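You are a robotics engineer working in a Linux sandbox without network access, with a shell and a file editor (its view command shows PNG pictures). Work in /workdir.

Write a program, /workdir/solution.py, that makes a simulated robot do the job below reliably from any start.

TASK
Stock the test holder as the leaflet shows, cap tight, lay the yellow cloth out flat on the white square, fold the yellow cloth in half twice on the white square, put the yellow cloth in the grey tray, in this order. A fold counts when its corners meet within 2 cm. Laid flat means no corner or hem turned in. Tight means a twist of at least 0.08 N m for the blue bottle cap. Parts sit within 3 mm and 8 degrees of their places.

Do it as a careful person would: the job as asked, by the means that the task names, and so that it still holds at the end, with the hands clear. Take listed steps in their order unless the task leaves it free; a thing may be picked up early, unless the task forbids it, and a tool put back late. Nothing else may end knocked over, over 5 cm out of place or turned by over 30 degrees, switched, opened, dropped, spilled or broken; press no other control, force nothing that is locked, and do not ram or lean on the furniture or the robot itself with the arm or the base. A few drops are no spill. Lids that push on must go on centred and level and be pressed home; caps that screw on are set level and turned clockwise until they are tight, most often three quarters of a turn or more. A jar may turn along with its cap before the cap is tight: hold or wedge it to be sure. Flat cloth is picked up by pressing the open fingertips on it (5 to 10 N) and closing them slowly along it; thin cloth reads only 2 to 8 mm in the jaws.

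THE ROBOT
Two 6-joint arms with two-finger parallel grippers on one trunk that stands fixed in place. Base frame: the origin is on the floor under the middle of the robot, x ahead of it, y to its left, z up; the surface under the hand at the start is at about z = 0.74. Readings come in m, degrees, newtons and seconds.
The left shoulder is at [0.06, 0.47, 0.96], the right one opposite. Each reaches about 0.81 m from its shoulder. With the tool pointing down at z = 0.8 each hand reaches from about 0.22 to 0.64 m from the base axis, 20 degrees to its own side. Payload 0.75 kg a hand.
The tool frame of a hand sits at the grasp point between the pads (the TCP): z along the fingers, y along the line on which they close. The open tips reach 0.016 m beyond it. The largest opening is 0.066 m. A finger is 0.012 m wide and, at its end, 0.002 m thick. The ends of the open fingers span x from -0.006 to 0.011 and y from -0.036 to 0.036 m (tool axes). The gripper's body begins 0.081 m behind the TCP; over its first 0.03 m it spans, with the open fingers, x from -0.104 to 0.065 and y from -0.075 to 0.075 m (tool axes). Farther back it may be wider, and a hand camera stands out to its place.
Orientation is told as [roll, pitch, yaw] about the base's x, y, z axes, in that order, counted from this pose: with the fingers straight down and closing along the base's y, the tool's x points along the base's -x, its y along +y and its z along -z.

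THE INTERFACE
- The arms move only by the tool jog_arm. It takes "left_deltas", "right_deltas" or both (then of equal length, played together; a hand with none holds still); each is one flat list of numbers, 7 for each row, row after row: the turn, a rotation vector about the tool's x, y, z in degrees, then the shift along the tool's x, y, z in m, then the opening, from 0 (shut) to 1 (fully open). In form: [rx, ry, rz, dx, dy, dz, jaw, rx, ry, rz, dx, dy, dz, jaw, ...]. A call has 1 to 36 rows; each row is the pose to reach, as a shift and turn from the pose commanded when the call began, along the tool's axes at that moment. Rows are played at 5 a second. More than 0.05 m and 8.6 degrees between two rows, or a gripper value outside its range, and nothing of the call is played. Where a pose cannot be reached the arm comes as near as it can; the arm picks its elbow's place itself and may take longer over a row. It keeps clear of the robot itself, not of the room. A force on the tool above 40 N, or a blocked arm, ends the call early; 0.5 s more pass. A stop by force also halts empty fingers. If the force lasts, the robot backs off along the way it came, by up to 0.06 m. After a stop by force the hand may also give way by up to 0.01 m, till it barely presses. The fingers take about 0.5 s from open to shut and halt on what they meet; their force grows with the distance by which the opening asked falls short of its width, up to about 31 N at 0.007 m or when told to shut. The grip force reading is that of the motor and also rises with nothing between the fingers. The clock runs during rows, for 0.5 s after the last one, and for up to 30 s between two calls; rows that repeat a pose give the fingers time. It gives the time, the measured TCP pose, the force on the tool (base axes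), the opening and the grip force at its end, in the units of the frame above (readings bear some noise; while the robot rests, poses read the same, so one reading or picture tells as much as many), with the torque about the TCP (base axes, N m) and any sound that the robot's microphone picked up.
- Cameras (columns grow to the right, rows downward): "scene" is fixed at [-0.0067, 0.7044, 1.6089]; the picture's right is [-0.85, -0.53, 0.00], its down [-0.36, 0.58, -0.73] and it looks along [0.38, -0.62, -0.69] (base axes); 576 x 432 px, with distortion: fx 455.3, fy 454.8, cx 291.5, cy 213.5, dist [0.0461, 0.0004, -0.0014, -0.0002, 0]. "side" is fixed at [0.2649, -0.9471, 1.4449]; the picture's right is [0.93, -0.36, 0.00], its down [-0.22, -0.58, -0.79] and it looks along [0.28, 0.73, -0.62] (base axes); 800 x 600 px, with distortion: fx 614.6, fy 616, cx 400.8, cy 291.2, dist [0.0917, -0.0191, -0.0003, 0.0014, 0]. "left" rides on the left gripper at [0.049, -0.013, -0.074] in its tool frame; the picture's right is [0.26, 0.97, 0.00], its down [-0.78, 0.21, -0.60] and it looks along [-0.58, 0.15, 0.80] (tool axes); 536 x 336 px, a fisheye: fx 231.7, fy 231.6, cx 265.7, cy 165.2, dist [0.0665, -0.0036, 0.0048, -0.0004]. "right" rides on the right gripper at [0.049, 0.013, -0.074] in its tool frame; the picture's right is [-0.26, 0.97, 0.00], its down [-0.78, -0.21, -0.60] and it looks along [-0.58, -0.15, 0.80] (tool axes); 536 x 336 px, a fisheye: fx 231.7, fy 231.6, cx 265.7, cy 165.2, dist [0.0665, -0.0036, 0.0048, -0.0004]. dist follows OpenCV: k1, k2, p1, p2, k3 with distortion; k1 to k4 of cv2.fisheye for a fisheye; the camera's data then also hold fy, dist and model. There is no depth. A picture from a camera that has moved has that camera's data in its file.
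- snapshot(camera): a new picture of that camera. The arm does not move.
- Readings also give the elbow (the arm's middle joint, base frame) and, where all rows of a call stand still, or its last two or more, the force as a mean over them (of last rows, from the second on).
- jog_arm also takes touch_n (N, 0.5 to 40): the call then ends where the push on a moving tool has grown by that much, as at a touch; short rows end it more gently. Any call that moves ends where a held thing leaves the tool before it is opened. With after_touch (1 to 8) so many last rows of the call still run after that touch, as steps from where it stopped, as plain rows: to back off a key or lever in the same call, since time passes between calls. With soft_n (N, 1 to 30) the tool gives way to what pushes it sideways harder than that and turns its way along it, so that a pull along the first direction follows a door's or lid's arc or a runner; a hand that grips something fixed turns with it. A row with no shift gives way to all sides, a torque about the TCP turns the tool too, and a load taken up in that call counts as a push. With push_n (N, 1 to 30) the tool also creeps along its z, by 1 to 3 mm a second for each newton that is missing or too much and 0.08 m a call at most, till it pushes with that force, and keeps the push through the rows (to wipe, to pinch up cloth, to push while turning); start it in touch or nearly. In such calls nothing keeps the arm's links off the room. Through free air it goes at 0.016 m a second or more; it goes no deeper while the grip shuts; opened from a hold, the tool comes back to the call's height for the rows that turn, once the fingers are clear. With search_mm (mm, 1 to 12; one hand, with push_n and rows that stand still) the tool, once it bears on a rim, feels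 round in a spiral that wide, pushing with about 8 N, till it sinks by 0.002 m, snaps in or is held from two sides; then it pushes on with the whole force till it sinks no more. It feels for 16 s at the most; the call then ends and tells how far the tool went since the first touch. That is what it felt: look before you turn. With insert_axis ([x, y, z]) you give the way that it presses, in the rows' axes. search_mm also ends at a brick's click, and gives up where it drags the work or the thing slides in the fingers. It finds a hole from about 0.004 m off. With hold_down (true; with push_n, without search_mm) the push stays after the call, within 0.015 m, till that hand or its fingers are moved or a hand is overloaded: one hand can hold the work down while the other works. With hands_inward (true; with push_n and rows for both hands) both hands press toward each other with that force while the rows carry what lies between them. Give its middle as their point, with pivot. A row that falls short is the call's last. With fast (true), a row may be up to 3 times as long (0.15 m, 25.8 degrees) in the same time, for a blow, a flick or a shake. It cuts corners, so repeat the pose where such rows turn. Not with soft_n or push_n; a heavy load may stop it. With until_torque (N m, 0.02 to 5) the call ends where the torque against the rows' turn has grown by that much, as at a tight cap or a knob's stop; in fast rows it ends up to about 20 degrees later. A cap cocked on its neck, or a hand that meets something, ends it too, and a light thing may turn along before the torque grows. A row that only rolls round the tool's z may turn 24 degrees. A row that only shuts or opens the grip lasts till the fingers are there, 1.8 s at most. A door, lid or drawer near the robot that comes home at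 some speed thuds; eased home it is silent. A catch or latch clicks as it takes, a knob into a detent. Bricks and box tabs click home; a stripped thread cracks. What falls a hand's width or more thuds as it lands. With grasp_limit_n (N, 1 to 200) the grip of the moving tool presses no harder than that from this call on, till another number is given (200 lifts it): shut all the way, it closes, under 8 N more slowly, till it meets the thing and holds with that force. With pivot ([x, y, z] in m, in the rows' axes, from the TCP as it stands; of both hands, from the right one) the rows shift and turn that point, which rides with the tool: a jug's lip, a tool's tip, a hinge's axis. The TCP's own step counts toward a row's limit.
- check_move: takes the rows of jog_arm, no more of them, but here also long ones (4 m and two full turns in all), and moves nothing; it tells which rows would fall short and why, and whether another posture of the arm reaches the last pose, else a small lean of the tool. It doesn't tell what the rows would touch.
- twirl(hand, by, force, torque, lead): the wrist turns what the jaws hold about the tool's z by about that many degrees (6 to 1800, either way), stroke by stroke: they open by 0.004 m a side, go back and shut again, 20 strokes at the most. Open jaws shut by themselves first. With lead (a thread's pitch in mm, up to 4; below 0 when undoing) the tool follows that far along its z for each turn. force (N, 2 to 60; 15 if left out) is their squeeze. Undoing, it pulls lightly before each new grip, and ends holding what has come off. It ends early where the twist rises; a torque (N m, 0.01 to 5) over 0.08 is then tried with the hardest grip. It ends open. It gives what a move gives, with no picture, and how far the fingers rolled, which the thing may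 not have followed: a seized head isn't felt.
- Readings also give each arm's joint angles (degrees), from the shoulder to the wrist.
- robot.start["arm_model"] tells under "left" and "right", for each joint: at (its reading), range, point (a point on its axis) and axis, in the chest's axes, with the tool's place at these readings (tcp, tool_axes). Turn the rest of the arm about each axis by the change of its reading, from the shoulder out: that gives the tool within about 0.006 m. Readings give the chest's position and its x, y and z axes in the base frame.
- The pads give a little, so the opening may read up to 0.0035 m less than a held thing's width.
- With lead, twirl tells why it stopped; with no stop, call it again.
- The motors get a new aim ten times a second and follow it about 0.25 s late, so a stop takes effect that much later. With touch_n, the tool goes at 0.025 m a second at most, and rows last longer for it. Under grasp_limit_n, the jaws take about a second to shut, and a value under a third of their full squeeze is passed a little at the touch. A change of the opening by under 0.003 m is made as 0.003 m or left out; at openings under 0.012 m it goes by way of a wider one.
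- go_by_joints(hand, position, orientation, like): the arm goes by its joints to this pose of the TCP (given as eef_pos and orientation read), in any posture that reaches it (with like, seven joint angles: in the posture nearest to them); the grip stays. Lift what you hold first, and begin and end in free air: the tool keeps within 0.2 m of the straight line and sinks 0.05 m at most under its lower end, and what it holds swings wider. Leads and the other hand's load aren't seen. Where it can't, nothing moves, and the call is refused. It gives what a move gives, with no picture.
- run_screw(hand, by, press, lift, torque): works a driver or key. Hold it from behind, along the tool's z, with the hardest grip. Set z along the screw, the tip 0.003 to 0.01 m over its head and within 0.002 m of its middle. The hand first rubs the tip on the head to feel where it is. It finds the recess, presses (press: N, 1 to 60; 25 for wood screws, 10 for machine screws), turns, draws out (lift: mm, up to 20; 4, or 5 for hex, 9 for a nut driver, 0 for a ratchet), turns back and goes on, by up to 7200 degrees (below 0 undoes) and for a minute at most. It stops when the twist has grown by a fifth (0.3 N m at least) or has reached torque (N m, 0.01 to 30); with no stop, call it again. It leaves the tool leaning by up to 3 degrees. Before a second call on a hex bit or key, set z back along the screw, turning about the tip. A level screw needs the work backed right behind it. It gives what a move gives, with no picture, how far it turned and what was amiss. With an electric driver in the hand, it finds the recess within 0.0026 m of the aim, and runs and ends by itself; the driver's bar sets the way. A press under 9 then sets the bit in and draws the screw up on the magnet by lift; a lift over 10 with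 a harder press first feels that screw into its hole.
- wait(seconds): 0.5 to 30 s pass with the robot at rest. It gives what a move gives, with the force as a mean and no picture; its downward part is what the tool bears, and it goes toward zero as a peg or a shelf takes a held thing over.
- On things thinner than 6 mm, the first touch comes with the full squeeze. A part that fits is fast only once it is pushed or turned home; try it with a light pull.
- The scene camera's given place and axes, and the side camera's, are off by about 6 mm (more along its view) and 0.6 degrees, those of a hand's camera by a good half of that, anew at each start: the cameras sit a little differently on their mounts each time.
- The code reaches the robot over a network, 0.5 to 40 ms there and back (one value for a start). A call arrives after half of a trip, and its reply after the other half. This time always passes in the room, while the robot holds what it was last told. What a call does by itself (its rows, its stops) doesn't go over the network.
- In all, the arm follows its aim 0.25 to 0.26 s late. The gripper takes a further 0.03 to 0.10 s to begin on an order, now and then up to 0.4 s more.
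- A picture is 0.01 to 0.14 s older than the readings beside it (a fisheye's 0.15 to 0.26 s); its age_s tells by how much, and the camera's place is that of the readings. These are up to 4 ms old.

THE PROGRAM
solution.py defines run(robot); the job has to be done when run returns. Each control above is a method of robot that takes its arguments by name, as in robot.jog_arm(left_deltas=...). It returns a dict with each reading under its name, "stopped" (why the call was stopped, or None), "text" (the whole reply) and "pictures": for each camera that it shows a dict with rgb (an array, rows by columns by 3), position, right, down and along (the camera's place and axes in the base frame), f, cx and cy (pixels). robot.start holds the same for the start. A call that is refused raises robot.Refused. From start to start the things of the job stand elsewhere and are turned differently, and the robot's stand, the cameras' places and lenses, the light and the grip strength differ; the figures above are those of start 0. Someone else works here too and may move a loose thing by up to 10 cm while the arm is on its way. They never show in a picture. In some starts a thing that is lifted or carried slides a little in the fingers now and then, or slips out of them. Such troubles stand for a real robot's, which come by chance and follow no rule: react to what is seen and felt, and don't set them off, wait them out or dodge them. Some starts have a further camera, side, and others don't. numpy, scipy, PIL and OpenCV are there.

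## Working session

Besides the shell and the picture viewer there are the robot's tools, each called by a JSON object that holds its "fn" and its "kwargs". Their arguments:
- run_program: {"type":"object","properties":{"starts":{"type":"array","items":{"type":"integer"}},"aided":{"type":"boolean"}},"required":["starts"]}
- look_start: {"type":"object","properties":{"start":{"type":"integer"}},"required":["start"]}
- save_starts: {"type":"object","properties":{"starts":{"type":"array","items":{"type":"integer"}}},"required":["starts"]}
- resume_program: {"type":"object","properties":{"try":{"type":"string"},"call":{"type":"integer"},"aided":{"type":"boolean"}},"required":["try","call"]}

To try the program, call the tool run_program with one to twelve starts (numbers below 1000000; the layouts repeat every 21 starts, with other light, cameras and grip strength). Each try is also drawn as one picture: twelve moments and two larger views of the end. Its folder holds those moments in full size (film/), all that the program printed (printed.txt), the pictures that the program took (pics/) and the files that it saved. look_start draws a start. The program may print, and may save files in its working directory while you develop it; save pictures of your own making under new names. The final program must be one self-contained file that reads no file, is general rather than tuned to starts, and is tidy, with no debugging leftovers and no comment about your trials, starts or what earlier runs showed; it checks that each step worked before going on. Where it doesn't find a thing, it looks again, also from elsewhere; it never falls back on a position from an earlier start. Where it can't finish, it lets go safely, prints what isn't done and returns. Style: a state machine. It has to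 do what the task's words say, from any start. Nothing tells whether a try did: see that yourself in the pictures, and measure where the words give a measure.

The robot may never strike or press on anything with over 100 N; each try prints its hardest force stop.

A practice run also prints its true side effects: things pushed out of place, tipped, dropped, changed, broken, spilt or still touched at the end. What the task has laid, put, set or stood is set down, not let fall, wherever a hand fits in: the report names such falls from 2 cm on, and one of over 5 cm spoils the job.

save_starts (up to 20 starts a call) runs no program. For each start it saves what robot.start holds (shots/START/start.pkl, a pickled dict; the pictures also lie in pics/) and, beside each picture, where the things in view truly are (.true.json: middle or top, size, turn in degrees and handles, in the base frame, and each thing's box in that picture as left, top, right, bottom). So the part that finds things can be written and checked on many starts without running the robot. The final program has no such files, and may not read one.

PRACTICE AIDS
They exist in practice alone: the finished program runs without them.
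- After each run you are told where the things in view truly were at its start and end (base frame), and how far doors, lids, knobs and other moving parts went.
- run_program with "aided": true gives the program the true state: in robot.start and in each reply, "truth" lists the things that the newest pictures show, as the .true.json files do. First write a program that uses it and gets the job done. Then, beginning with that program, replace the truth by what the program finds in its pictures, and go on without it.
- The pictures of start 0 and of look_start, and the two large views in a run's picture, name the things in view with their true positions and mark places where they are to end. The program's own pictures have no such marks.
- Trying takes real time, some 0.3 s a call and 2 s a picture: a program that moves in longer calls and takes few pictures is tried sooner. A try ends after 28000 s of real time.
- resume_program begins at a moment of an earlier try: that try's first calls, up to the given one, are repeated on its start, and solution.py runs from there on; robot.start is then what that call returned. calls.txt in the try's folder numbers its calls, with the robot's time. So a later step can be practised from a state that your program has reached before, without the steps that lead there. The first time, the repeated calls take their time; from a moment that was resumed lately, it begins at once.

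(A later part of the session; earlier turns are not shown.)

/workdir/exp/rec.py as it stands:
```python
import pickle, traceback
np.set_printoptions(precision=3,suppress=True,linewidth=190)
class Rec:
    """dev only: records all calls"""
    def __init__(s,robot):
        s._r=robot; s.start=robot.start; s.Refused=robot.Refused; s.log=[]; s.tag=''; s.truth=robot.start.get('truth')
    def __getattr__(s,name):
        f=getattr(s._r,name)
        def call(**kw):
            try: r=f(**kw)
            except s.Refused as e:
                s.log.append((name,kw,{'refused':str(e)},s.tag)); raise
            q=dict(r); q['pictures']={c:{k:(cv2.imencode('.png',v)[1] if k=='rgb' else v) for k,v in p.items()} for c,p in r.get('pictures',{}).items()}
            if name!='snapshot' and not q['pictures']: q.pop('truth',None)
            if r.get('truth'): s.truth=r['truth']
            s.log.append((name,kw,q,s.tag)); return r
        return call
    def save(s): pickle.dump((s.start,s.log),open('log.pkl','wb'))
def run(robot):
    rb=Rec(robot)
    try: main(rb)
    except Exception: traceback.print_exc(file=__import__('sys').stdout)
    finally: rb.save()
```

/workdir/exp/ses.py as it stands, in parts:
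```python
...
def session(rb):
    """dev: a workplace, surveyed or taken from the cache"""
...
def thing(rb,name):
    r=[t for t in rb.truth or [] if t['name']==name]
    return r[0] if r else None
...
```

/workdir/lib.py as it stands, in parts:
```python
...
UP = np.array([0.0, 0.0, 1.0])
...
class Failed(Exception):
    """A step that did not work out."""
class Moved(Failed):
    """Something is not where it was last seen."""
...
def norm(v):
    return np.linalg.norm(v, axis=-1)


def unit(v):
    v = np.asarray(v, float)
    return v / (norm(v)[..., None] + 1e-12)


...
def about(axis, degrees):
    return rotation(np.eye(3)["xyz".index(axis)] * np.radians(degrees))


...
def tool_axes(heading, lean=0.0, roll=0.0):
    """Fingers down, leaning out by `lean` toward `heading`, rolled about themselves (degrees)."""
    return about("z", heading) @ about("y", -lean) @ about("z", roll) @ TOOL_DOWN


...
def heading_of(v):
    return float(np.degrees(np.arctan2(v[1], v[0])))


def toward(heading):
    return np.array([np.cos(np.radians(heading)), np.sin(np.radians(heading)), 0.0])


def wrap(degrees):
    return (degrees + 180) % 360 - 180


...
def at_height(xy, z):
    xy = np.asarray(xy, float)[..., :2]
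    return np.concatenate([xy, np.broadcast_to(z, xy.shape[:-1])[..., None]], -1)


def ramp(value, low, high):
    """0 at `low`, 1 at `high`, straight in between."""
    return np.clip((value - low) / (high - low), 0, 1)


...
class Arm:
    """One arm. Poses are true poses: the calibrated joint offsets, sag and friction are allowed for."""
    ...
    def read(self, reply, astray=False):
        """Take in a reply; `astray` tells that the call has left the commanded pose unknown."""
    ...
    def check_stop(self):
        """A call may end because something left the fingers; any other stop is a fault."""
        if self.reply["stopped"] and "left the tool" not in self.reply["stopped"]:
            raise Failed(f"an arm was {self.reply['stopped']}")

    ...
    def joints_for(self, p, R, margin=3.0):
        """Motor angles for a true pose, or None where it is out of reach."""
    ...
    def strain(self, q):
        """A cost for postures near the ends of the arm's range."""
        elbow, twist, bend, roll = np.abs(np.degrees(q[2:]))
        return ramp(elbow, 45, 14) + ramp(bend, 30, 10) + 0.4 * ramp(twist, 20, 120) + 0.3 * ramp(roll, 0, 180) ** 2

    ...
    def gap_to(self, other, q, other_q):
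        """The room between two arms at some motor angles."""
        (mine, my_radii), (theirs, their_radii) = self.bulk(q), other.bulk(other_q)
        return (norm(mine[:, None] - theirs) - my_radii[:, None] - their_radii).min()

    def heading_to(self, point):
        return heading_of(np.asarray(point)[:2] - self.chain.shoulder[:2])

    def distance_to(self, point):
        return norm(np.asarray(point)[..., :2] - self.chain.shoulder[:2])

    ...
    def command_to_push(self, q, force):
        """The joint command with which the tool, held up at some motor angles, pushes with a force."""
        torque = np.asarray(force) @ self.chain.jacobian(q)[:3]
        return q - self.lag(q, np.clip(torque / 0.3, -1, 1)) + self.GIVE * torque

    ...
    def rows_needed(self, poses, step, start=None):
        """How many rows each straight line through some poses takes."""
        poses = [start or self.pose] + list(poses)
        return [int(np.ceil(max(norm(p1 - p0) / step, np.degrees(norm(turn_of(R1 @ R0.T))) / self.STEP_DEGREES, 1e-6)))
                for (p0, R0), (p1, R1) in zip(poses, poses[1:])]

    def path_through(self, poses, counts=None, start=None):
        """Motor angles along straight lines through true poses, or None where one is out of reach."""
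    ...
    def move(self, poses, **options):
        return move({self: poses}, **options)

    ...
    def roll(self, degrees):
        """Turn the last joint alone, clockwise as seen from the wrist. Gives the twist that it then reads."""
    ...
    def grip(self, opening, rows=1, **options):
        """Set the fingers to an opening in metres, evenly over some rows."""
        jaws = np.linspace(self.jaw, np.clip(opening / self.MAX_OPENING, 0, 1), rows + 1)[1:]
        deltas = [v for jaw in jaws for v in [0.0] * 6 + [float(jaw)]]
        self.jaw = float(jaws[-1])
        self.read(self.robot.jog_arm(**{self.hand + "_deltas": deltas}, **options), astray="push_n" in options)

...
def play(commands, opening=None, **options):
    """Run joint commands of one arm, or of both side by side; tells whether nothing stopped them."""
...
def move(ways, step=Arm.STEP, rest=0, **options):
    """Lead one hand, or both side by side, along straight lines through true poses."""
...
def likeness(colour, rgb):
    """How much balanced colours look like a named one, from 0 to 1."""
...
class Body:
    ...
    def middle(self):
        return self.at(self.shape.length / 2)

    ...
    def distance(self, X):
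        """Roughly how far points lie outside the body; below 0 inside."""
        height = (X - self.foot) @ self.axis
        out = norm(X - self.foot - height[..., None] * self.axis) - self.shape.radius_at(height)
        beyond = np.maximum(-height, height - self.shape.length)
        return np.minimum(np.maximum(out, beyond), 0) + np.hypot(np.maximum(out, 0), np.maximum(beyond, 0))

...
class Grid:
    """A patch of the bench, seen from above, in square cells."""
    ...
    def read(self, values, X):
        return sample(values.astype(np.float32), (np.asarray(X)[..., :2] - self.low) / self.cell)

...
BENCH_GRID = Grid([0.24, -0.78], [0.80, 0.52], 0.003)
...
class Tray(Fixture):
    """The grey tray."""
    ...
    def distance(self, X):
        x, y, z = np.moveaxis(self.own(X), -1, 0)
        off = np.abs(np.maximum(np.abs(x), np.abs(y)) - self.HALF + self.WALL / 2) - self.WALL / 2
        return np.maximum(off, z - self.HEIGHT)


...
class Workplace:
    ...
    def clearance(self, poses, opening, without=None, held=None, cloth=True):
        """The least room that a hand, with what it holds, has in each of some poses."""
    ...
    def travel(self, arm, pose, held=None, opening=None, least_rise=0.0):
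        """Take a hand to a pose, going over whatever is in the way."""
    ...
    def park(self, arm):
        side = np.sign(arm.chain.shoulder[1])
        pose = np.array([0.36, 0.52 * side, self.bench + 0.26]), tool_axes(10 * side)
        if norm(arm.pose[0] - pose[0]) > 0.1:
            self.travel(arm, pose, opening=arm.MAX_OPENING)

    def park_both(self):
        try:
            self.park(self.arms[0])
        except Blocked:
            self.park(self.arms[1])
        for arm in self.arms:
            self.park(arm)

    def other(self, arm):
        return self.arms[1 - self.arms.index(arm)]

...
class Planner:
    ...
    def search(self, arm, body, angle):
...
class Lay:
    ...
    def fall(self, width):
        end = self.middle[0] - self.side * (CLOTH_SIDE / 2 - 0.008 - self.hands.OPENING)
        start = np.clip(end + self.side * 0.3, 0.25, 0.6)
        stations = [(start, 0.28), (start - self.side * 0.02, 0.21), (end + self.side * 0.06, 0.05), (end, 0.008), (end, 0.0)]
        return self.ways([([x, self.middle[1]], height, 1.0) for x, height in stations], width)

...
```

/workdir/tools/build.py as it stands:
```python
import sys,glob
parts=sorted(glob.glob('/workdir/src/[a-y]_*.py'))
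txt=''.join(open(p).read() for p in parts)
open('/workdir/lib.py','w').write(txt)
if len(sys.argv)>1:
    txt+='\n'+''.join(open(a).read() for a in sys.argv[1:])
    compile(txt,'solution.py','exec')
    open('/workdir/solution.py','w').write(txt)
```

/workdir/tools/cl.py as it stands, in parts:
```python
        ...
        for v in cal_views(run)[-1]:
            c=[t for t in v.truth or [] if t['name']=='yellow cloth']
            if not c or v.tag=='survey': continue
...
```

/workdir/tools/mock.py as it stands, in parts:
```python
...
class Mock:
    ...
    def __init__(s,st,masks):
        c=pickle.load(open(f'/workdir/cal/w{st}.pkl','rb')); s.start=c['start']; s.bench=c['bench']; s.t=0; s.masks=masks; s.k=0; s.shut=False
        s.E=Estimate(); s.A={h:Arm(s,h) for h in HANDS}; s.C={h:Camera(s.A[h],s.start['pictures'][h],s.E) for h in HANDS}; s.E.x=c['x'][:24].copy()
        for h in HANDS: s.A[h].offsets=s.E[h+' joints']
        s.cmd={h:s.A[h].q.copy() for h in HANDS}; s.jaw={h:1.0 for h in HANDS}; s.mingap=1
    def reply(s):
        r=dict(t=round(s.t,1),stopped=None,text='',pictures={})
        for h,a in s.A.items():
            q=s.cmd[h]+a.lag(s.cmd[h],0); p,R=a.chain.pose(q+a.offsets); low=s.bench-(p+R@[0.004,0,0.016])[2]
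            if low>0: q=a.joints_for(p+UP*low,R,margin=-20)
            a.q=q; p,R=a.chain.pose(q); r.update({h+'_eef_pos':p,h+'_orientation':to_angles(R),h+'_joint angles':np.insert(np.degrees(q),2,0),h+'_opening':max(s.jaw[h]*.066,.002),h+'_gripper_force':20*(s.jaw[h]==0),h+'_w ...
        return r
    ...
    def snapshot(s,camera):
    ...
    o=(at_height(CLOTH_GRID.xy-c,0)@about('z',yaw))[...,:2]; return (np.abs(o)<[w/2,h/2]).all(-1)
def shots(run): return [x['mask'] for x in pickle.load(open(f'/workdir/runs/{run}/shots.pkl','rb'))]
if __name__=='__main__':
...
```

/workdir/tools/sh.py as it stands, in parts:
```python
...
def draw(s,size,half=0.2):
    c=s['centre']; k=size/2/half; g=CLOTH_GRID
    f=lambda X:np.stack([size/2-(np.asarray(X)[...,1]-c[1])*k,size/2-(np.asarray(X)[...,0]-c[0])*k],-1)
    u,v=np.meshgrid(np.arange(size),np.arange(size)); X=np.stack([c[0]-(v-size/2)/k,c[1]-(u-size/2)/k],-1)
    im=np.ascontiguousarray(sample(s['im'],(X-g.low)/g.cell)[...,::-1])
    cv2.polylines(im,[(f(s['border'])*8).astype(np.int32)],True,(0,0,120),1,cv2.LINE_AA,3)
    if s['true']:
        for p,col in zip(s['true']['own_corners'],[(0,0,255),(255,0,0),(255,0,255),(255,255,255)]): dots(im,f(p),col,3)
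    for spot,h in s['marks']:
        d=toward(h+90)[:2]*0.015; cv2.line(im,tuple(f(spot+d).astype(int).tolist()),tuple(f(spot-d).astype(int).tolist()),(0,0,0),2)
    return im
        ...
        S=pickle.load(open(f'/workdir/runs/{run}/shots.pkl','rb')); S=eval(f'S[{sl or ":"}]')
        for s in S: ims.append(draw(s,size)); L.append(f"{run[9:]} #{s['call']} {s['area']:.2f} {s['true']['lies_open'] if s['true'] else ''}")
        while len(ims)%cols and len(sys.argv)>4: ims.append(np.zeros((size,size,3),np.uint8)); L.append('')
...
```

```bash
cd /workdir && cp src/i_cloth.py exp/old_cloth.txt && cat > src/i_cloth.py <<'E'


# ---------------------------------------------------------------- seeing the cloth

CLOTH_GRID = Grid([0.18, -0.72], [0.76, 0.54], 0.002)
CLOTH_SIDE = 0.25


def flat(heading):
    return toward(heading)[:2]


class Tip:
    """A pointed place of the cloth's outline, and how much it differs from a corner that lies flat."""

    def __init__(self, point, inward, oddness):
        self.point, self.inward, self.oddness = point, inward, oddness


class Outline:
    """The cloth as seen from above."""

    def __init__(self, views, z):
        grid = CLOTH_GRID
        yellow, seen = np.ones(grid.shape, np.float32), np.zeros(grid.shape, bool)
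        for view in views:
            sees, rgb = grid.look(view, z)
            yellow[sees] = np.minimum(yellow[sees], likeness("cloth", rgb))
            seen |= sees
        patches, count = ndimage.label(ndimage.binary_opening((yellow > 0.5) & seen, np.ones((3, 3))))
        sizes = np.bincount(patches.ravel())[1:]
        if not count or sizes.max() * grid.cell ** 2 < 0.003:
            raise Moved("the cloth is not to be seen")
        self.mask = ndimage.binary_fill_holes(ndimage.binary_closing(patches == 1 + sizes.argmax(), iterations=2))
        self.whole = seen[ndimage.binary_dilation(self.mask, iterations=2)].mean() > 0.998
        self.measure()

    def measure(self):
        grid = CLOTH_GRID
        self.share, self.centre = self.mask.sum() * (grid.cell / CLOTH_SIDE) ** 2, grid.xy[self.mask].mean(0)
        self.inside = (ndimage.distance_transform_edt(self.mask) - ndimage.distance_transform_edt(~self.mask)) * grid.cell
        border = max(cv2.findContours(self.mask.astype(np.uint8), cv2.RETR_EXTERNAL, cv2.CHAIN_APPROX_NONE)[0], key=len)
        self.border = border[:, 0] * grid.cell + grid.low
        self.box = cv2.boxPoints(cv2.minAreaRect(self.border.astype(np.float32))).astype(float)
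        self.sides = norm(self.box[1:3] - self.box[:2]) + grid.cell
        self.gaps = norm(self.box[:, None] - self.border).min(1)
        self.tips = self.find_tips()

    def depth_at(self, X):
        return CLOTH_GRID.read(self.inside + 1, X) - 1

    def reach(self, point, heading):
        """How far the cloth goes on from a point."""
        steps = np.arange(0.0, 0.4, 0.001)
        return steps[np.argmax(self.depth_at(point + steps[:, None] * flat(heading)) < 0)]

    def axis_near(self, heading):
        """The heading along a side of the cloth that comes nearest to a given one."""
        return heading + wrap(4 * (heading_of(self.box[1] - self.box[0]) - heading)) / 4

    def widths(self, heading):
        """The cloth's length along a heading, near its one side, in the middle and near its other side."""
        spots = [self.centre + flat(heading + side) * max(self.reach(self.centre, heading + side) - 0.025, 0) * abs(side) / 90
                 for side in (90, 0, -90)]
        return np.array([self.reach(spot, heading) + self.reach(spot, heading + 180) for spot in spots])

    def midway(self, point, heading):
        """The middle of the cloth on a line through a point."""
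        return point + flat(heading) * (self.reach(point, heading) - self.reach(point, heading + 180)) / 2

    def find_tips(self):
        lengths = np.r_[0, np.cumsum(norm(np.diff(self.border, axis=0)))]
        border = np.stack([np.interp(np.arange(0, lengths[-1], 0.002), lengths, column) for column in self.border.T], 1)
        smooth, angles = ndimage.gaussian_filter1d(border, 1.0, axis=0, mode="wrap"), []
        for reach in (26, 13):
            back, ahead = (unit(np.roll(smooth, k, 0) - smooth) for k in (reach, -reach))
            inward = unit(back + ahead)
            angles.append(np.where(self.depth_at(smooth + 0.008 * inward) > 0.002,
                                   np.degrees(np.arccos(np.clip(np.sum(back * ahead, 1), -1, 1))), 180))
        sharpest = (angles[1] == ndimage.minimum_filter1d(angles[1], 25, mode="wrap")) & (angles[1] < 150)
        return [Tip(border[k], inward[k], (abs(angles[0][k] - 93) + abs(angles[1][k] - 96)) / 40) for k in np.flatnonzero(sharpest)]

    def spot_near(self, point, closing, opening):
        """The place nearest to a point where both fingertips, closing along a heading, come down on cloth."""
        spots = CLOTH_GRID.xy[self.mask]
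        spots = spots[norm(spots - point) < 0.08]
        half = flat(closing) * opening / 2
        good = np.minimum(self.depth_at(spots + half), self.depth_at(spots - half)) > 0.009
        return spots[good][np.argmin(norm(spots[good] - point))] if good.any() else None

    def hems(self, tried):
        """Pairs of tips that may be the ends of one hem, with a cost for each, the likeliest first.
        Tips at the places that have been tried count as less likely."""
        pairs = []
        for first, second in itertools.combinations(self.tips, 2):
            span = second.point - first.point
            across = (self.border - first.point) @ unit([-span[1], span[0]])
            beyond = min(across.max(), -across.min())
            length = (norm(span) - CLOTH_SIDE) / (0.02 if norm(span) > CLOTH_SIDE else 0.1 - 0.08 * self.share)
            again = sum(norm(tip.point - xy) < 0.06 for tip in (first, second) for xy in tried)
            if norm(span) > 0.12:
                pairs.append((min(first.oddness, 2) + min(second.oddness, 2) + abs(length) + beyond / 0.02 + 1.2 * again, first, second))
        return sorted(pairs, key=lambda pair: pair[0])


# ---------------------------------------------------------------- handling the cloth

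class Pinch:
    """Where a hand takes the cloth; its fingers close across the heading. `inward` leads to more of the cloth."""

    def __init__(self, hands, arm, spot, heading, inward):
        self.arm, self.spot, self.heading, self.inward = arm, spot, heading, at_height(unit(inward), 0.0)
        self.cost, self.pose = hands.pose(arm, hands.point(spot), heading, level=True)
        if self.pose and hands.place.clearance([self.pose], hands.OPENING, cloth=False)[0] < 0.004:
            self.cost, self.pose = np.inf, None


class Hands:
    """Handles cloth, with one hand or with both side by side."""

    OPENING, PUSH, THINNEST = 0.046, 4.0, 0.001
    TIP, TIP_WIDTH = np.array([0.004, 0.0, 0.016]), 0.0085

    def __init__(self, place):
        self.place = place

    def point(self, xy, height=0.0):
        return at_height(xy, self.place.bench + height)

    def pose(self, arm, tip, heading, level):
        """The cost and the pose that bring the fingertips to a point, closing across a heading, at one height if `level`."""
        best, way = (np.inf, None), heading if level else arm.heading_to(tip)
        steepest = 52 + 32 * ramp(tip[2] - self.place.bench, 0.03, 0.12)
        for lean in np.arange(-40 if level else 0, steepest + 1, 2):
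            R = tool_axes(way, lean, heading - way)
            if R[2, 0] > np.sin(np.radians(steepest - 11)) and steepest < 70:
                continue
            p = tip - R @ self.TIP + UP * abs(R[2, 0]) * self.TIP_WIDTH / 2
            q = arm.joints_for(p, R)
            cost = np.inf if q is None else arm.strain(q) + (lean / 45) ** 2
            if cost < best[0]:
                best = cost, (p, R)
        return best

    def tip(self, arm):
        p, R = arm.pose
        return p + R @ self.TIP

    def pinches(self, arm, outline, point, heading):
        """The ways to pinch the cloth near a point, the best first; it is best with the given heading."""
        ways = []
        for change in (0, 22, -22, 45, -45, 68, -68, 90):
            spot = outline.spot_near(point, heading + change + 90, self.OPENING)
            for flip in (0, 180) if spot is not None else ():
                ways.append(Pinch(self, arm, spot, heading + change + flip, spot - point))
                ways[-1].cost += abs(change) / 25 + (norm(spot - point) - self.OPENING / 2 - 0.01) / 0.02
        return sorted((pinch for pinch in ways if pinch.pose), key=lambda pinch: pinch.cost)

    def approach(self, poses, opening):
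        """Take each hand to a pose, whichever has to go first."""
        for attempt in range(4):
            try:
                for arm in list(poses)[::(-1) ** attempt]:
                    self.place.travel(arm, poses[arm], opening=opening)
                return
            except Blocked:
                if attempt == 3:
                    raise
                if attempt > 0:
                    self.place.park_both()

    def lead(self, ways, **options):
        """Lead the hands through their poses, and on to the last even if the cloth slips."""
        while not move(ways, **options):
            for arm in ways:
                arm.check_stop()
            arm, way = next(iter(ways.items()))
            nearest = int(np.argmin([norm(p - arm.pose[0]) for p, _ in way]))
            note("lead stopped", arm.reply["stopped"][8:40], [(a.opening, a.squeeze) for a in ways])
            ways = {arm: way[nearest:] for arm, way in ways.items()}

    def shift(self, poses, vector, **options):
        self.lead({arm: [(p + vector, R)] for arm, (p, R) in poses.items()}, **options)

    def nip(self, poses, opening):
        """Press the open fingertips on the cloth, close them slowly along it and lift them a little."""
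        self.shift(poses, UP * 0.003, step=0.015)
        pushes = {arm: [arm.command_to_push(arm.joints_for(*pose, margin=-9.0), -UP * self.PUSH)] for arm, pose in poses.items()}
        play(pushes)
        before = [((arm.pose[0] - poses[arm][0]) * 1e3).round().astype(int).tolist() for arm in poses]
        while not play({arm: push * (1 + int(max(arm.opening for arm in poses) / 0.004)) for arm, push in pushes.items()}, 0.0):
            for arm in poses:
                arm.check_stop()
                arm.jaw = arm.opening / arm.MAX_OPENING
        shut = [((arm.pose[0] - poses[arm][0]) * 1e3).round().astype(int).tolist() for arm in poses]
        self.shift(poses, UP * 0.012, step=0.006, rest=2)
        note("took", opening, before, shut, [(arm.hand[0], arm.opening) for arm in poses])

    def take(self, pinches, retry):
        """Pinch the cloth up with each hand; one that comes up empty may try again with a wider span."""
        poses = {pinch.arm: pinch.pose for pinch in pinches}
        if len(poses) == 1:
            self.place.park(self.place.other(*poses))
        self.approach({arm: (p + UP * 0.06, R) for arm, (p, R) in poses.items()}, self.OPENING)
        self.nip(poses, self.OPENING)
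        for pinch in pinches if retry else ():
            arm, (p, R) = pinch.arm, pinch.pose
            if arm.opening < self.THINNEST and arm.joints_for(p + pinch.inward * 0.01, R) is not None:
                arm.move([(p + UP * 0.03, R)])
                arm.grip(self.OPENING + 0.012)
                self.nip({arm: (p + pinch.inward * 0.01, R)}, self.OPENING + 0.012)
        if min(arm.opening for arm in poses) < self.THINNEST:
            self.open_out(poses)
            raise Moved("the fingers did not get hold of the cloth")

    def open_out(self, poses, glide=np.zeros(3)):
        """Open the fingertips lightly pressed down, which flattens what they pinched; they may glide on meanwhile."""
        self.shift(poses, -UP * 0.006, step=0.005)
        self.shift(poses, -UP * 0.006 + glide * 0.15, step=0.012, opening=0.014)
        self.shift(poses, -UP * 0.006 + glide * 0.55, step=0.006, rest=0 if glide.any() else 4, opening=self.OPENING + 0.003)
        if glide.any():
            self.shift(poses, -UP * 0.006 + glide, step=0.008)
        self.lead({arm: [(p + glide * 0.9 + UP * rise, R) for rise in (0.015, 0.06)] for arm, (p, R) in poses.items()}, step=0.02)

    def stretch(self):
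        """Draw the hands apart until the cloth between them is taut. Gives their distance."""
        left, right = arms = self.place.arms
        poses, span = [arm.pose for arm in arms], self.tip(left) - self.tip(right)
        for more in np.arange(0.016, 0.33 - norm(span), 0.016):
            self.lead({arm: [(p + unit(span) * more * share, R)] for arm, (p, R), share in zip(arms, poses, (0.5, -0.5))})
            short = norm(span) + more - norm(self.tip(left) - self.tip(right))
            if short > 0.011 or min(left.opening, right.opening) < self.THINNEST:
                break
        note("stretch", round(norm(span), 3), round(norm(self.tip(left) - self.tip(right)), 3), left.opening, right.opening)
        return norm(self.tip(left) - self.tip(right))

    def look(self, centre, z=0.003):
        """The cloth's outline, seen from both sides if it can be."""
        place, views, stands = self.place, [], {}
        for arm in place.arms:
            side = np.sign(arm.chain.shoulder[1])
            way = np.array([centre[0] - 0.08, centre[1] + 0.19 * side, 0.0]) - at_height(arm.chain.shoulder, 0.0)
            if norm(way) < 0.66:
                stands[arm] = at_height(arm.chain.shoulder + unit(way) * np.clip(norm(way), 0.28, 0.52), place.bench + 0.28)
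            else:
                place.park(arm)
        for lean in (8, 32):
            self.approach({arm: (p, tool_axes(heading_of(centre - p[:2]) - 12 * np.sign(arm.chain.shoulder[1]), lean))
                           for arm, p in stands.items()}, Arm.MAX_OPENING)
            views += [place.look(arm) for arm in stands]
        self.views = views
        return Outline(views, place.bench + z)


class Course:
    """A way to take the cloth with one hand or two, carry it, and lay it down so that it trails behind them.

    A station is the point between the hands, its height, and the share of the turn that they have made.
    """

    def __init__(self, hands, pinches, turn):
        self.hands, self.pinches, self.turn = hands, pinches, turn
        self.here = np.mean([pinch.spot for pinch in pinches], 0)
        self.width = 2 * norm(pinches[0].spot - self.here)
        self.cost = sum(pinch.cost for pinch in pinches) + abs(turn) / 100

    def ways(self, stations, width):
        """Each hand's poses at some stations, and the cost of the worst of them."""
        hands, ways, worst = self.hands, {pinch.arm: [] for pinch in self.pinches}, 0.0
        for (xy, height, share), pinch in itertools.product(stations, self.pinches):
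            aside = about("z", self.turn * share) @ at_height(unit(pinch.spot - self.here), 0.0) * width / 2
            cost, pose = hands.pose(pinch.arm, hands.point(xy, height) + aside, pinch.heading + self.turn * share, height < 0.035)
            if pose is None:
                return None, np.inf
            ways[pinch.arm].append(pose)
            worst = max(worst, cost)
        return ways, worst

    def works(self, ways, starts):
        """Whether the hands can go through their poses, clear of things and of each other."""
        if not ways or min(self.hands.place.clearance(way, self.hands.OPENING, cloth=False).min() for way in ways.values()) < 0.002:
            return False
        counts = np.max([arm.rows_needed(way, 0.05, starts[arm]) for arm, way in ways.items()], axis=0)
        paths = [arm.path_through(way, counts, starts[arm]) for arm, way in ways.items()]
        if any(path is None for path in paths):
            return False
        return len(ways) == 1 or min(Arm.gap_to(*ways, *pair) for pair in zip(*paths)) > 0.015

    def rate(self, stations, width=None):
        """Add the cost of going through some stations; it is endless where that cannot be done."""
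        ways, cost = self.ways([(self.here, 0.001, 0.0)] + stations, width or self.width) if self.cost < np.inf else (None, 0)
        self.cost += cost if self.works(ways, {pinch.arm: pinch.pose for pinch in self.pinches}) else np.inf

    def follow(self, stations, width, step):
        self.hands.lead(self.ways(stations, width)[0], step=step)
        if min(pinch.arm.opening for pinch in self.pinches) < self.hands.THINNEST:
            note("slipped")

    def poses_at(self, station, width):
        return {arm: way[0] for arm, way in self.ways([station], width)[0].items()}

    @staticmethod
    def best(courses, what, most=4):
        """The cheapest of the first few courses that can be run."""
        usable = list(itertools.islice((course for course in courses if course.cost < np.inf), most))
        if not usable:
            raise Failed(f"the hands find no way to {what}")
        return min(usable, key=lambda course: course.cost)


class Draw(Course):
    """Draws the cloth by its edge along a heading to a point. The strip beyond the fingers hangs down, so they
    stay above it, land with a step back, and open as they glide on: then it is not turned under."""

    GLIDE, BACK_STEP = 0.065, 0.012

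    def landing(self, edge, heading):
        self.way = flat(heading)
        self.touch = edge - self.way * (self.hands.OPENING / 2 + 0.004 + self.GLIDE)
        return [(self.touch + self.way * self.BACK_STEP, 0.032, 1.0), (self.touch, 0.003, 1.0)]

    def glide_end(self):
        return [(self.touch + self.way * self.GLIDE, 0.0, 1.0)]

    def let_go(self, width):
        self.hands.open_out(self.poses_at((self.touch, 0.0, 1.0), width), at_height(self.way * self.GLIDE, 0.0))


class Tow(Draw):
    """Draws the cloth over the bench by one tip, which also pulls it out to its length."""

    def __init__(self, hands, pinch, end):
        heading = heading_of(end - pinch.spot)
        super().__init__(hands, [pinch], np.clip(wrap(heading + 180 - heading_of(pinch.inward)), -45, 45))
        landing = self.landing(end, heading)
        run = self.touch - self.here
        self.stations = [(self.here, 0.04, 0.0), (self.here + 0.45 * run, np.clip(norm(run) / 2, 0.04, 0.1), 0.5)] + landing
        self.rate(self.stations + self.glide_end())

    @classmethod
    def plan(cls, hands, outline, goal, tried):
        way, options = unit(goal - outline.centre), []
        for arm, tip in itertools.product(hands.place.arms, outline.tips):
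            end = goal + way * 0.15
            end = end - flat(arm.heading_to(end)) * max(arm.distance_to(end) - 0.66, 0)
            gain = min((tip.point - outline.centre) @ way, 0.1) + 0.5 * (end - goal) @ way
            cost = 0.3 * tip.oddness - gain / 0.02 + 2 * sum(norm(tip.point - xy) < 0.04 for xy in tried)
            if arm.distance_to(tip.point) < 0.74 and (end - tip.point) @ way > 0.06:
                options += [(cost + pinch.cost, pinch, end) for pinch in hands.pinches(arm, outline, tip.point, heading_of(tip.inward) + 90)[:4]]
        return cls.best((cls(hands, pinch, end) for _, pinch, end in sorted(options, key=lambda option: option[0])), "get at the cloth", 1)

    def run(self):
        self.hands.take(self.pinches, retry=True)
        self.follow(self.stations, 0.0, 0.03)
        self.let_go(0.0)


class Lay(Draw):
    """Lifts the cloth by two tips, stretches it between the hands, and lays it down round a point."""

    HEIGHT, WIDTH = 0.27, CLOTH_SIDE - 0.02

    def __init__(self, hands, outline, pinches, middle):
        span = pinches[0].spot - pinches[1].spot
        super().__init__(hands, pinches, wrap(90 - heading_of(span)))
        heading = 180 if (outline.centre - self.here) @ flat(-self.turn) > 0 else 0
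        landing = self.landing(middle + flat(heading) * CLOTH_SIDE / 2, heading)
        aloft = np.array([middle[0] - 0.02, min(middle[1], 0.2)])
        self.rise = [(self.here, 0.05, 0.0), (0.7 * self.here + 0.3 * aloft, 0.16, 0.3), (aloft, self.HEIGHT - 0.02, 1.0)]
        for run, aside in ((0.26, 0.0), (0.24, 0.0), (0.24, 0.02), (0.22, 0.02), (0.22, 0.04)):
            start = self.touch - self.way * run - [0.0, aside]
            start[0] = np.clip(start[0], 0.26, 0.61)
            self.fall = [(start, self.HEIGHT, 1.0), (start + self.way * 0.015, 0.205, 1.0)] + landing
            if self.ways(self.fall[:2], self.WIDTH)[0]:
                break
        self.rate(self.rise + self.fall + self.glide_end(), max(self.width, 0.2))

    @classmethod
    def plan(cls, hands, outline, tips, middle):
        options = []
        for ends in (tips, tips[::-1]):
            along = heading_of(ends[0].point - ends[1].point)
            if abs(wrap(90 - along)) < 125:
                options += itertools.product(*(hands.pinches(arm, outline, tip.point, along)[:5] for arm, tip in zip(hands.place.arms, ends)))
        options = [pair for pair in sorted(options, key=lambda pair: pair[0].cost + pair[1].cost)
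                   if Arm.gap_to(*hands.place.arms, *(pinch.arm.joints_for(*pinch.pose) for pinch in pair)) > 0.02]
        return cls.best((cls(hands, outline, pair, middle) for pair in options[:6]), "lay the cloth down", 1)

    def run(self):
        hands = self.hands
        hands.take(self.pinches, retry=True)
        self.follow(self.rise, self.width, 0.035)
        width = hands.stretch() + 0.002
        if not self.works(self.ways(self.fall + self.glide_end(), width)[0], {arm: arm.pose for arm in hands.place.arms}):
            width = max(self.width, 0.2)
        self.follow(self.fall[:-1], width, 0.028)
        self.follow(self.fall[-1:], width, 0.01)
        self.let_go(width)


class Fold(Course):
    """Lifts the cloth along its middle, so that its halves hang together, and lays them down along a heading."""

    def __init__(self, hands, pinches, turn, heading, edge):
        super().__init__(hands, pinches, turn)
        self.way, hang = flat(heading), CLOTH_SIDE / 2 - hands.OPENING / 2
        self.end = edge - self.way * hands.OPENING / 2
        start = self.end - self.way * (hang + 0.06)
        self.rise = [(self.here, 0.03, 0.0), (self.here, hang + 0.02, 0.0), (start, hang + 0.03, 1.0)]
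        self.fall = [(self.end - self.way * 0.02, 0.024, 1.0), (self.end, 0.01, 1.0)]
        self.rate(self.rise + self.fall + [(self.end + self.way * 0.028, 0.01, 1.0)])

    @classmethod
    def first(cls, hands, outline, middle):
        """Both hands take the ends of the fold line; the fold comes to lie toward the robot."""
        along, choices = outline.axis_near(0), []
        for arm, side in zip(hands.place.arms, (along + 90, along - 90)):
            spot = outline.midway(outline.centre + flat(side) * (outline.reach(outline.centre, side) - 0.025), along)
            spot = spot + flat(side) * (min(outline.reach(spot + flat(along) * hands.OPENING * half, side) for half in (0.5, -0.5)) - 0.013)
            choices.append([Pinch(hands, arm, spot, side + change + flip, -flat(side)) for change in (0, 8, -8, 16, -16) for flip in (0, 180)])
            for pinch in choices[-1]:
                pinch.cost += abs(wrap(2 * (pinch.heading - side))) / 24
        pairs = sorted(itertools.product(*choices), key=lambda pair: pair[0].cost + pair[1].cost)
        edge = middle - [CLOTH_SIDE / 2 - 0.005, 0.0]
        return cls.best((cls(hands, pair, -along, 180, edge) for pair in pairs[:12]), "fold the cloth", 2)

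    @classmethod
    def second(cls, hands, outline, middle, inset):
        """One hand takes both layers, at some distance from the first fold; the new fold comes to lie to the right."""
        along = outline.axis_near(90)
        spot = outline.midway(outline.centre, along)
        spot = spot + flat(along + 90) * (outline.reach(spot, along + 90) - inset)
        edge = np.array([spot[0], middle[1] - CLOTH_SIDE / 2 + 0.005])
        pinches = [Pinch(hands, arm, spot, along + side, flat(along - 90)) for arm in hands.place.arms for side in (90, -90)]
        return cls.best((cls(hands, [pinch], 90 - along, -90, edge) for pinch in pinches), "fold the cloth again")

    def run(self):
        hands, way = self.hands, at_height(self.way, 0.0)
        hands.take(self.pinches, retry=False)
        self.follow(self.rise, self.width + 0.004, 0.02)
        debug(hands, "hang")
        self.follow(self.fall, self.width + 0.004, 0.018)
        poses = self.poses_at(self.fall[-1], self.width + 0.004)
        hands.shift(poses, way * 0.01, opening=0.02)
        hands.lead({arm: [(p + way * 0.028, R), (p + way * 0.028 + UP * 0.05, R)] for arm, (p, R) in poses.items()}, step=0.012)


class Stow(Course):
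    """Takes the folded cloth where its layers hang together, and lays it into the tray."""

    def __init__(self, hands, pinch, centre, length, heading):
        super().__init__(hands, [pinch], wrap(heading + 180 - heading_of(pinch.inward)))
        tray, ahead = hands.place.tray.origin[:2], norm(centre - pinch.spot)
        hang, end = ahead + length / 2, tray + flat(heading) * (ahead + 0.003)
        start = end - flat(heading) * (hang + 0.006)
        self.carry = [(self.here, 0.03, 0.0), (self.here + 0.5 * (centre - self.here), hang * 0.7, 0.0),
                      (centre + [0.0, -0.05], hang + 0.07, 0.2), (start, hang + 0.07, 1.0)]
        self.fall = [(start, hang + 0.012, 1.0), (end - flat(heading) * 0.02, 0.034, 1.0), (end, 0.012, 1.0), (end, Tray.FLOOR + 0.003, 1.0)]
        self.rate(self.carry + self.fall)

    @classmethod
    def plan(cls, hands, outline, mode):
        along, options = outline.axis_near(0), []
        if mode == "corner":
            point = min(outline.box, key=lambda corner: corner @ flat(along + 45))
            inward, length = along + 45, norm(outline.sides)
        else:
            point = outline.centre + flat(along - 90) * outline.reach(outline.centre, along - 90)
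            inward, length = along + 90, outline.sides.mean()
        steps = point + np.arange(0.0, 0.07, 0.001)[:, None] * flat(inward)
        half = flat(inward + 90) * hands.OPENING / 2
        spot = steps[np.argmax(np.minimum(outline.depth_at(steps + half), outline.depth_at(steps - half)) > 0.012)]
        yaw = heading_of(hands.place.tray.axes[:, 0]) + inward - along
        for arm, change, flip in itertools.product(hands.place.arms, (0, -15, 15), (0, 180)):
            pinch = Pinch(hands, arm, spot, inward + change + flip, flat(inward))
            pinch.cost += abs(change) / 15
            options += [(pinch, yaw + quarter) for quarter in (0, 90, 180, 270) if pinch.pose and arm.distance_to(hands.place.tray.origin) < 0.62]
        options.sort(key=lambda option: option[0].cost + abs(wrap(option[1] + 180 - inward)) / 100)
        return cls.best((cls(hands, pinch, outline.box.mean(0), length, heading) for pinch, heading in options), "reach the tray")

    def run(self):
        self.hands.take(self.pinches, retry=False)
        self.follow(self.carry, 0.0, 0.025)
        debug(self.hands, "hang")
        self.follow(self.fall[:-1], 0.0, 0.018)
        self.hands.open_out(self.poses_at(self.fall[-1], 0.0))
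E
cat > exp/cl0.py <<'E'
def note(*a): print('    ',*a)
def ctruth(rb):
    c=thing(rb,'yellow cloth')
    return (c['lies_open'],c['top_z'],(np.array(c['own_corners'])*1e3).round().astype(int).tolist()) if c else None
def see(rb,H,c,z=0.003):
    rb.tag='cloth'; O=H.look(c,z)
    if not O.whole: O=H.look(O.centre,z)
    rb.tag=''; a=O.axis_near(0)
    print(len(rb.log),H.place.arms[0].reply['t'],'area',round(O.share,2),O.whole,O.centre,round(a),(O.widths(a)*1e3).round(),(O.widths(a+90)*1e3).round(),'gaps',(O.gaps*1e3).round(),'\n    true',ctruth(rb))
    g=CLOTH_GRID; tot=np.zeros(g.shape+(3,)); w=np.zeros(g.shape)
    for v in H.views:
        seen,rgb=g.look(v,H.place.bench+.003); k=(0.3/norm(at_height(g.xy[seen],.74)-v.t))**8; tot[seen]+=rgb*k[:,None]; w[seen]+=k
    H.shot=dict(im=np.clip(tot/(w[...,None]+1e-9),0,255).astype(np.uint8),border=O.border,tips=[(t.point,t.oddness) for t in O.tips],centre=O.centre,area=O.share,true=thing(rb,'yellow cloth'),call=len(rb.log),marks=[],mask=O.mask)
    SHOTS.append(H.shot); pickle.dump(SHOTS,open('shots.pkl','wb'))
    return O
SHOTS=[]
def clear_all(W):
    W.loose=[b for b in W.loose if b.middle[1]<-0.17 or b.middle[0]>0.66]; W.heap=W.heap*0
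def debug(H,label=''):
    rb=H.place.robot; rb.tag=label; rb.snapshot(camera='side' if 'side' in rb.start['pictures'] else 'scene'); rb.tag=''; print('   ',label,len(rb.log),ctruth(rb))
def mark(H,C):
    print('  ',type(C).__name__,round(C.cost,1),[(p.arm.hand[0],p.spot,round(wrap(p.heading))) for p in C.pinches],'turn',round(C.turn),'way',getattr(C,'way',''))
    H.shot['marks']+=[(p.spot,p.heading) for p in C.pinches]; pickle.dump(SHOTS,open('shots.pkl','wb')); return C
def is_flat(O):
    a=O.axis_near(0); w=np.r_[O.widths(a),O.widths(a+90)]
    return w.min()>0.238 and w.max()<0.268 and O.gaps.max()<0.016
def aim_of(H):
    W=H.place; sq=W.square.origin[:2]; R=W.arms[1]
    for s in np.linspace(0,1,5):
        m=sq-s*np.array([0.02,0.022])
        if H.pose(R,H.point(m-[0,0.1]),90,True)[1]: break
    return m
def spread_step(H,O,home,aim,tried):
    best=None
    for cost,a,b in O.hems(tried)[:5]:
        if best and cost>best[0]-1 or cost>7: break
        for goal in [aim]*int(cost<2.2 and O.share>0.7)+[home]:
            try: L=Lay.plan(H,O,(a,b),goal)
            except Failed: print('   no lay',round(cost,1),a.point,b.point,goal); continue
            total=cost+L.cost*0.4-(goal is aim)*0.5
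            if not best or total<best[0]: best=total,L,goal,cost
            break
    if best and (norm(O.centre-home)<0.13 or O.share>0.6): print('   hem cost',round(best[3],1)); return best[1],best[2]
    return Tow.plan(H,O,home,tried),home
def cloth_job(rb,W,c,inset,mode,most=7):
    H=Hands(W); sq=W.square.origin[:2]; aim=aim_of(H); home=np.array([min(sq[0],0.45),min(sq[1]-0.05,0.04)]); tried=[]
    print('aim',aim,'home',home,inset,mode); O=see(rb,H,c)
    for k in range(most):
        if is_flat(O) and np.abs(O.centre-aim).max()<0.02: break
        nxt=O.centre
        try:
            C,goal=spread_step(H,O,home,aim,tried); tried+=[p.spot for p in C.pinches]; mark(H,C).run(); nxt=goal; tried=[H.tip(p.arm)[:2] for p in C.pinches]
        except Failed as e: print('FAILED',repr(e))
        O=see(rb,H,nxt)
    for plan,nxt in ((lambda:Fold.first(H,O,aim),aim-[0.06,0]),(lambda:Fold.second(H,O,aim,inset),aim-0.06),(lambda:Stow.plan(H,O,mode),W.tray.origin[:2])):
        for k in range(3):
            try: mark(H,plan()).run(); break
            except Moved as e: print('FAILED',repr(e)); O=see(rb,H,O.centre)
        O=see(rb,H,nxt)
E
cat > exp/c1.py <<'E'
def main(rb):
    W=session(rb); c=np.mean(BENCH_GRID.xy[W.heap>0.005],0); clear_all(W)
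    st=int(re.search(r'start(\d+)',os.getcwd()).group(1)); k=[5,26,47,68,9,30].index(st) if st in (5,26,47,68,9,30) else st
    cloth_job(rb,W,c,[0.06,0.04,0.02][k%3],['corner','edge'][k%2],6)
E
sed -i 's/^def shots(run).*/def shots(run): return [np.pad(x["mask"],((CLOTH_GRID.shape[0]-len(x["mask"]),0),(0,0))) for x in pickle.load(open(f"\/workdir\/runs\/{run}\/shots.pkl","rb"))]/' tools/mock.py
python3 tools/build.py exp/rec.py exp/ses.py exp/cl0.py exp/c1.py && time python3 tools/mock.py 26 "shots('025_start9')[:3]+[rect([0.435,0.09],.254,.254),rect([0.375,0.09],.128,.254),rect([0.375,0.03],.128,.128),rect([0.355,-0.458],.128,.128)]" | cut -c1-200 | grep -v "took\|true\|hang"
```

```text
start 26 bench 0.7397 [('bottle', [0.639, -0.377, 0.776]), ('cell', [0.517, -0.21, 0.764]), ('cell', [0.659, -0.325, 0.763]), ('cap', [0.663, -0.198, 0.746]), ('cell', [0.542, -0.359, 0.764]), ('brush
aim [0.438 0.089] home [0.438 0.039] 0.04 edge
13 10.0 area 0.27 True [ 0.419 -0.232] 38 [ 47. 121. 155.] [139. 161. 119.] gaps [51. 19. 12. 67.] 
   no lay 2.8 [ 0.386 -0.314] [ 0.346 -0.164] [0.438 0.039]
   no lay 3.0 [ 0.346 -0.164] [ 0.514 -0.228] [0.438 0.039]
   no lay 3.1 [ 0.386 -0.314] [ 0.514 -0.228] [0.438 0.039]
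   no lay 5.6 [ 0.346 -0.164] [ 0.434 -0.306] [0.438 0.039]
   no lay 6.1 [ 0.344 -0.248] [ 0.514 -0.228] [0.438 0.039]
   Tow 0.8 [('r', array([ 0.376, -0.182]), 69)] turn -45 way [0.068 0.998]
FAILED Failed('the right hand has no straight way to [0.395 0.044 0.75 ]')
34 37.3 area 0.5 True [ 0.403 -0.083] -28 [113. 160. 149.] [227. 195. 163.] gaps [ 47.   3. 109.   5.] 
   no lay 3.3 [ 0.494 -0.1  ] [ 0.436 -0.226] [0.438 0.039]
   no lay 3.6 [ 0.306 -0.088] [ 0.436 -0.226] [0.438 0.039]
   hem cost 4.0
   Lay 2.7 [('l', array([0.406, 0.052]), -20), ('r', array([ 0.464, -0.106]), -65)] turn -20 way [1. 0.]
     stretch 0.167 0.334 0.002 0.002
FAILED Failed('the right hand has no straight way to [ 0.536 -0.066  0.75 ]')
68 85.7 area 0.62 True [0.415 0.02 ] -4 [186. 172. 145.] [194. 217. 243.] gaps [38. 13. 12.  5.] 
   hem cost 1.6
   Lay 1.3 [('l', array([0.354, 0.118]), 94), ('r', array([ 0.374, -0.084]), -86)] turn -6 way [-1.  0.]
     stretch 0.204 0.324 0.002 0.002
101 139.0 area 1.0 True [0.433 0.089] 0 [253. 253. 253.] [247. 249. 249.] gaps [2. 0. 0. 0.] 
   Fold 0.5 [('l', array([0.433, 0.2  ]), -90), ('r', array([ 0.433, -0.023]), -90)] turn 0 way [-1.  0.]
124 174.6 area 0.5 True [0.374 0.09 ] 0 [128. 128. 128.] [248. 248. 248.] gaps [0. 0. 0. 0.] 
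   Fold 0.1 [('l', array([0.35, 0.09]), 0)] turn 0 way [ 0. -1.]
147 206.2 area 0.25 True [0.374 0.029] 0 [128. 128. 128.] [126. 126. 126.] gaps [0. 0. 0. 0.] 
   Stow 0.1 [('r', array([ 0.374, -0.021]), 90)] turn -3 way 
166 208.7 area 0.26 True [ 0.354 -0.461] 0 [128. 128. 128.] [130. 130. 130.] gaps [0. 0. 0. 0.] 

min gap 0.01986682708049857
real	0m19.626s
user	0m19.263s
sys	0m0.400s
```

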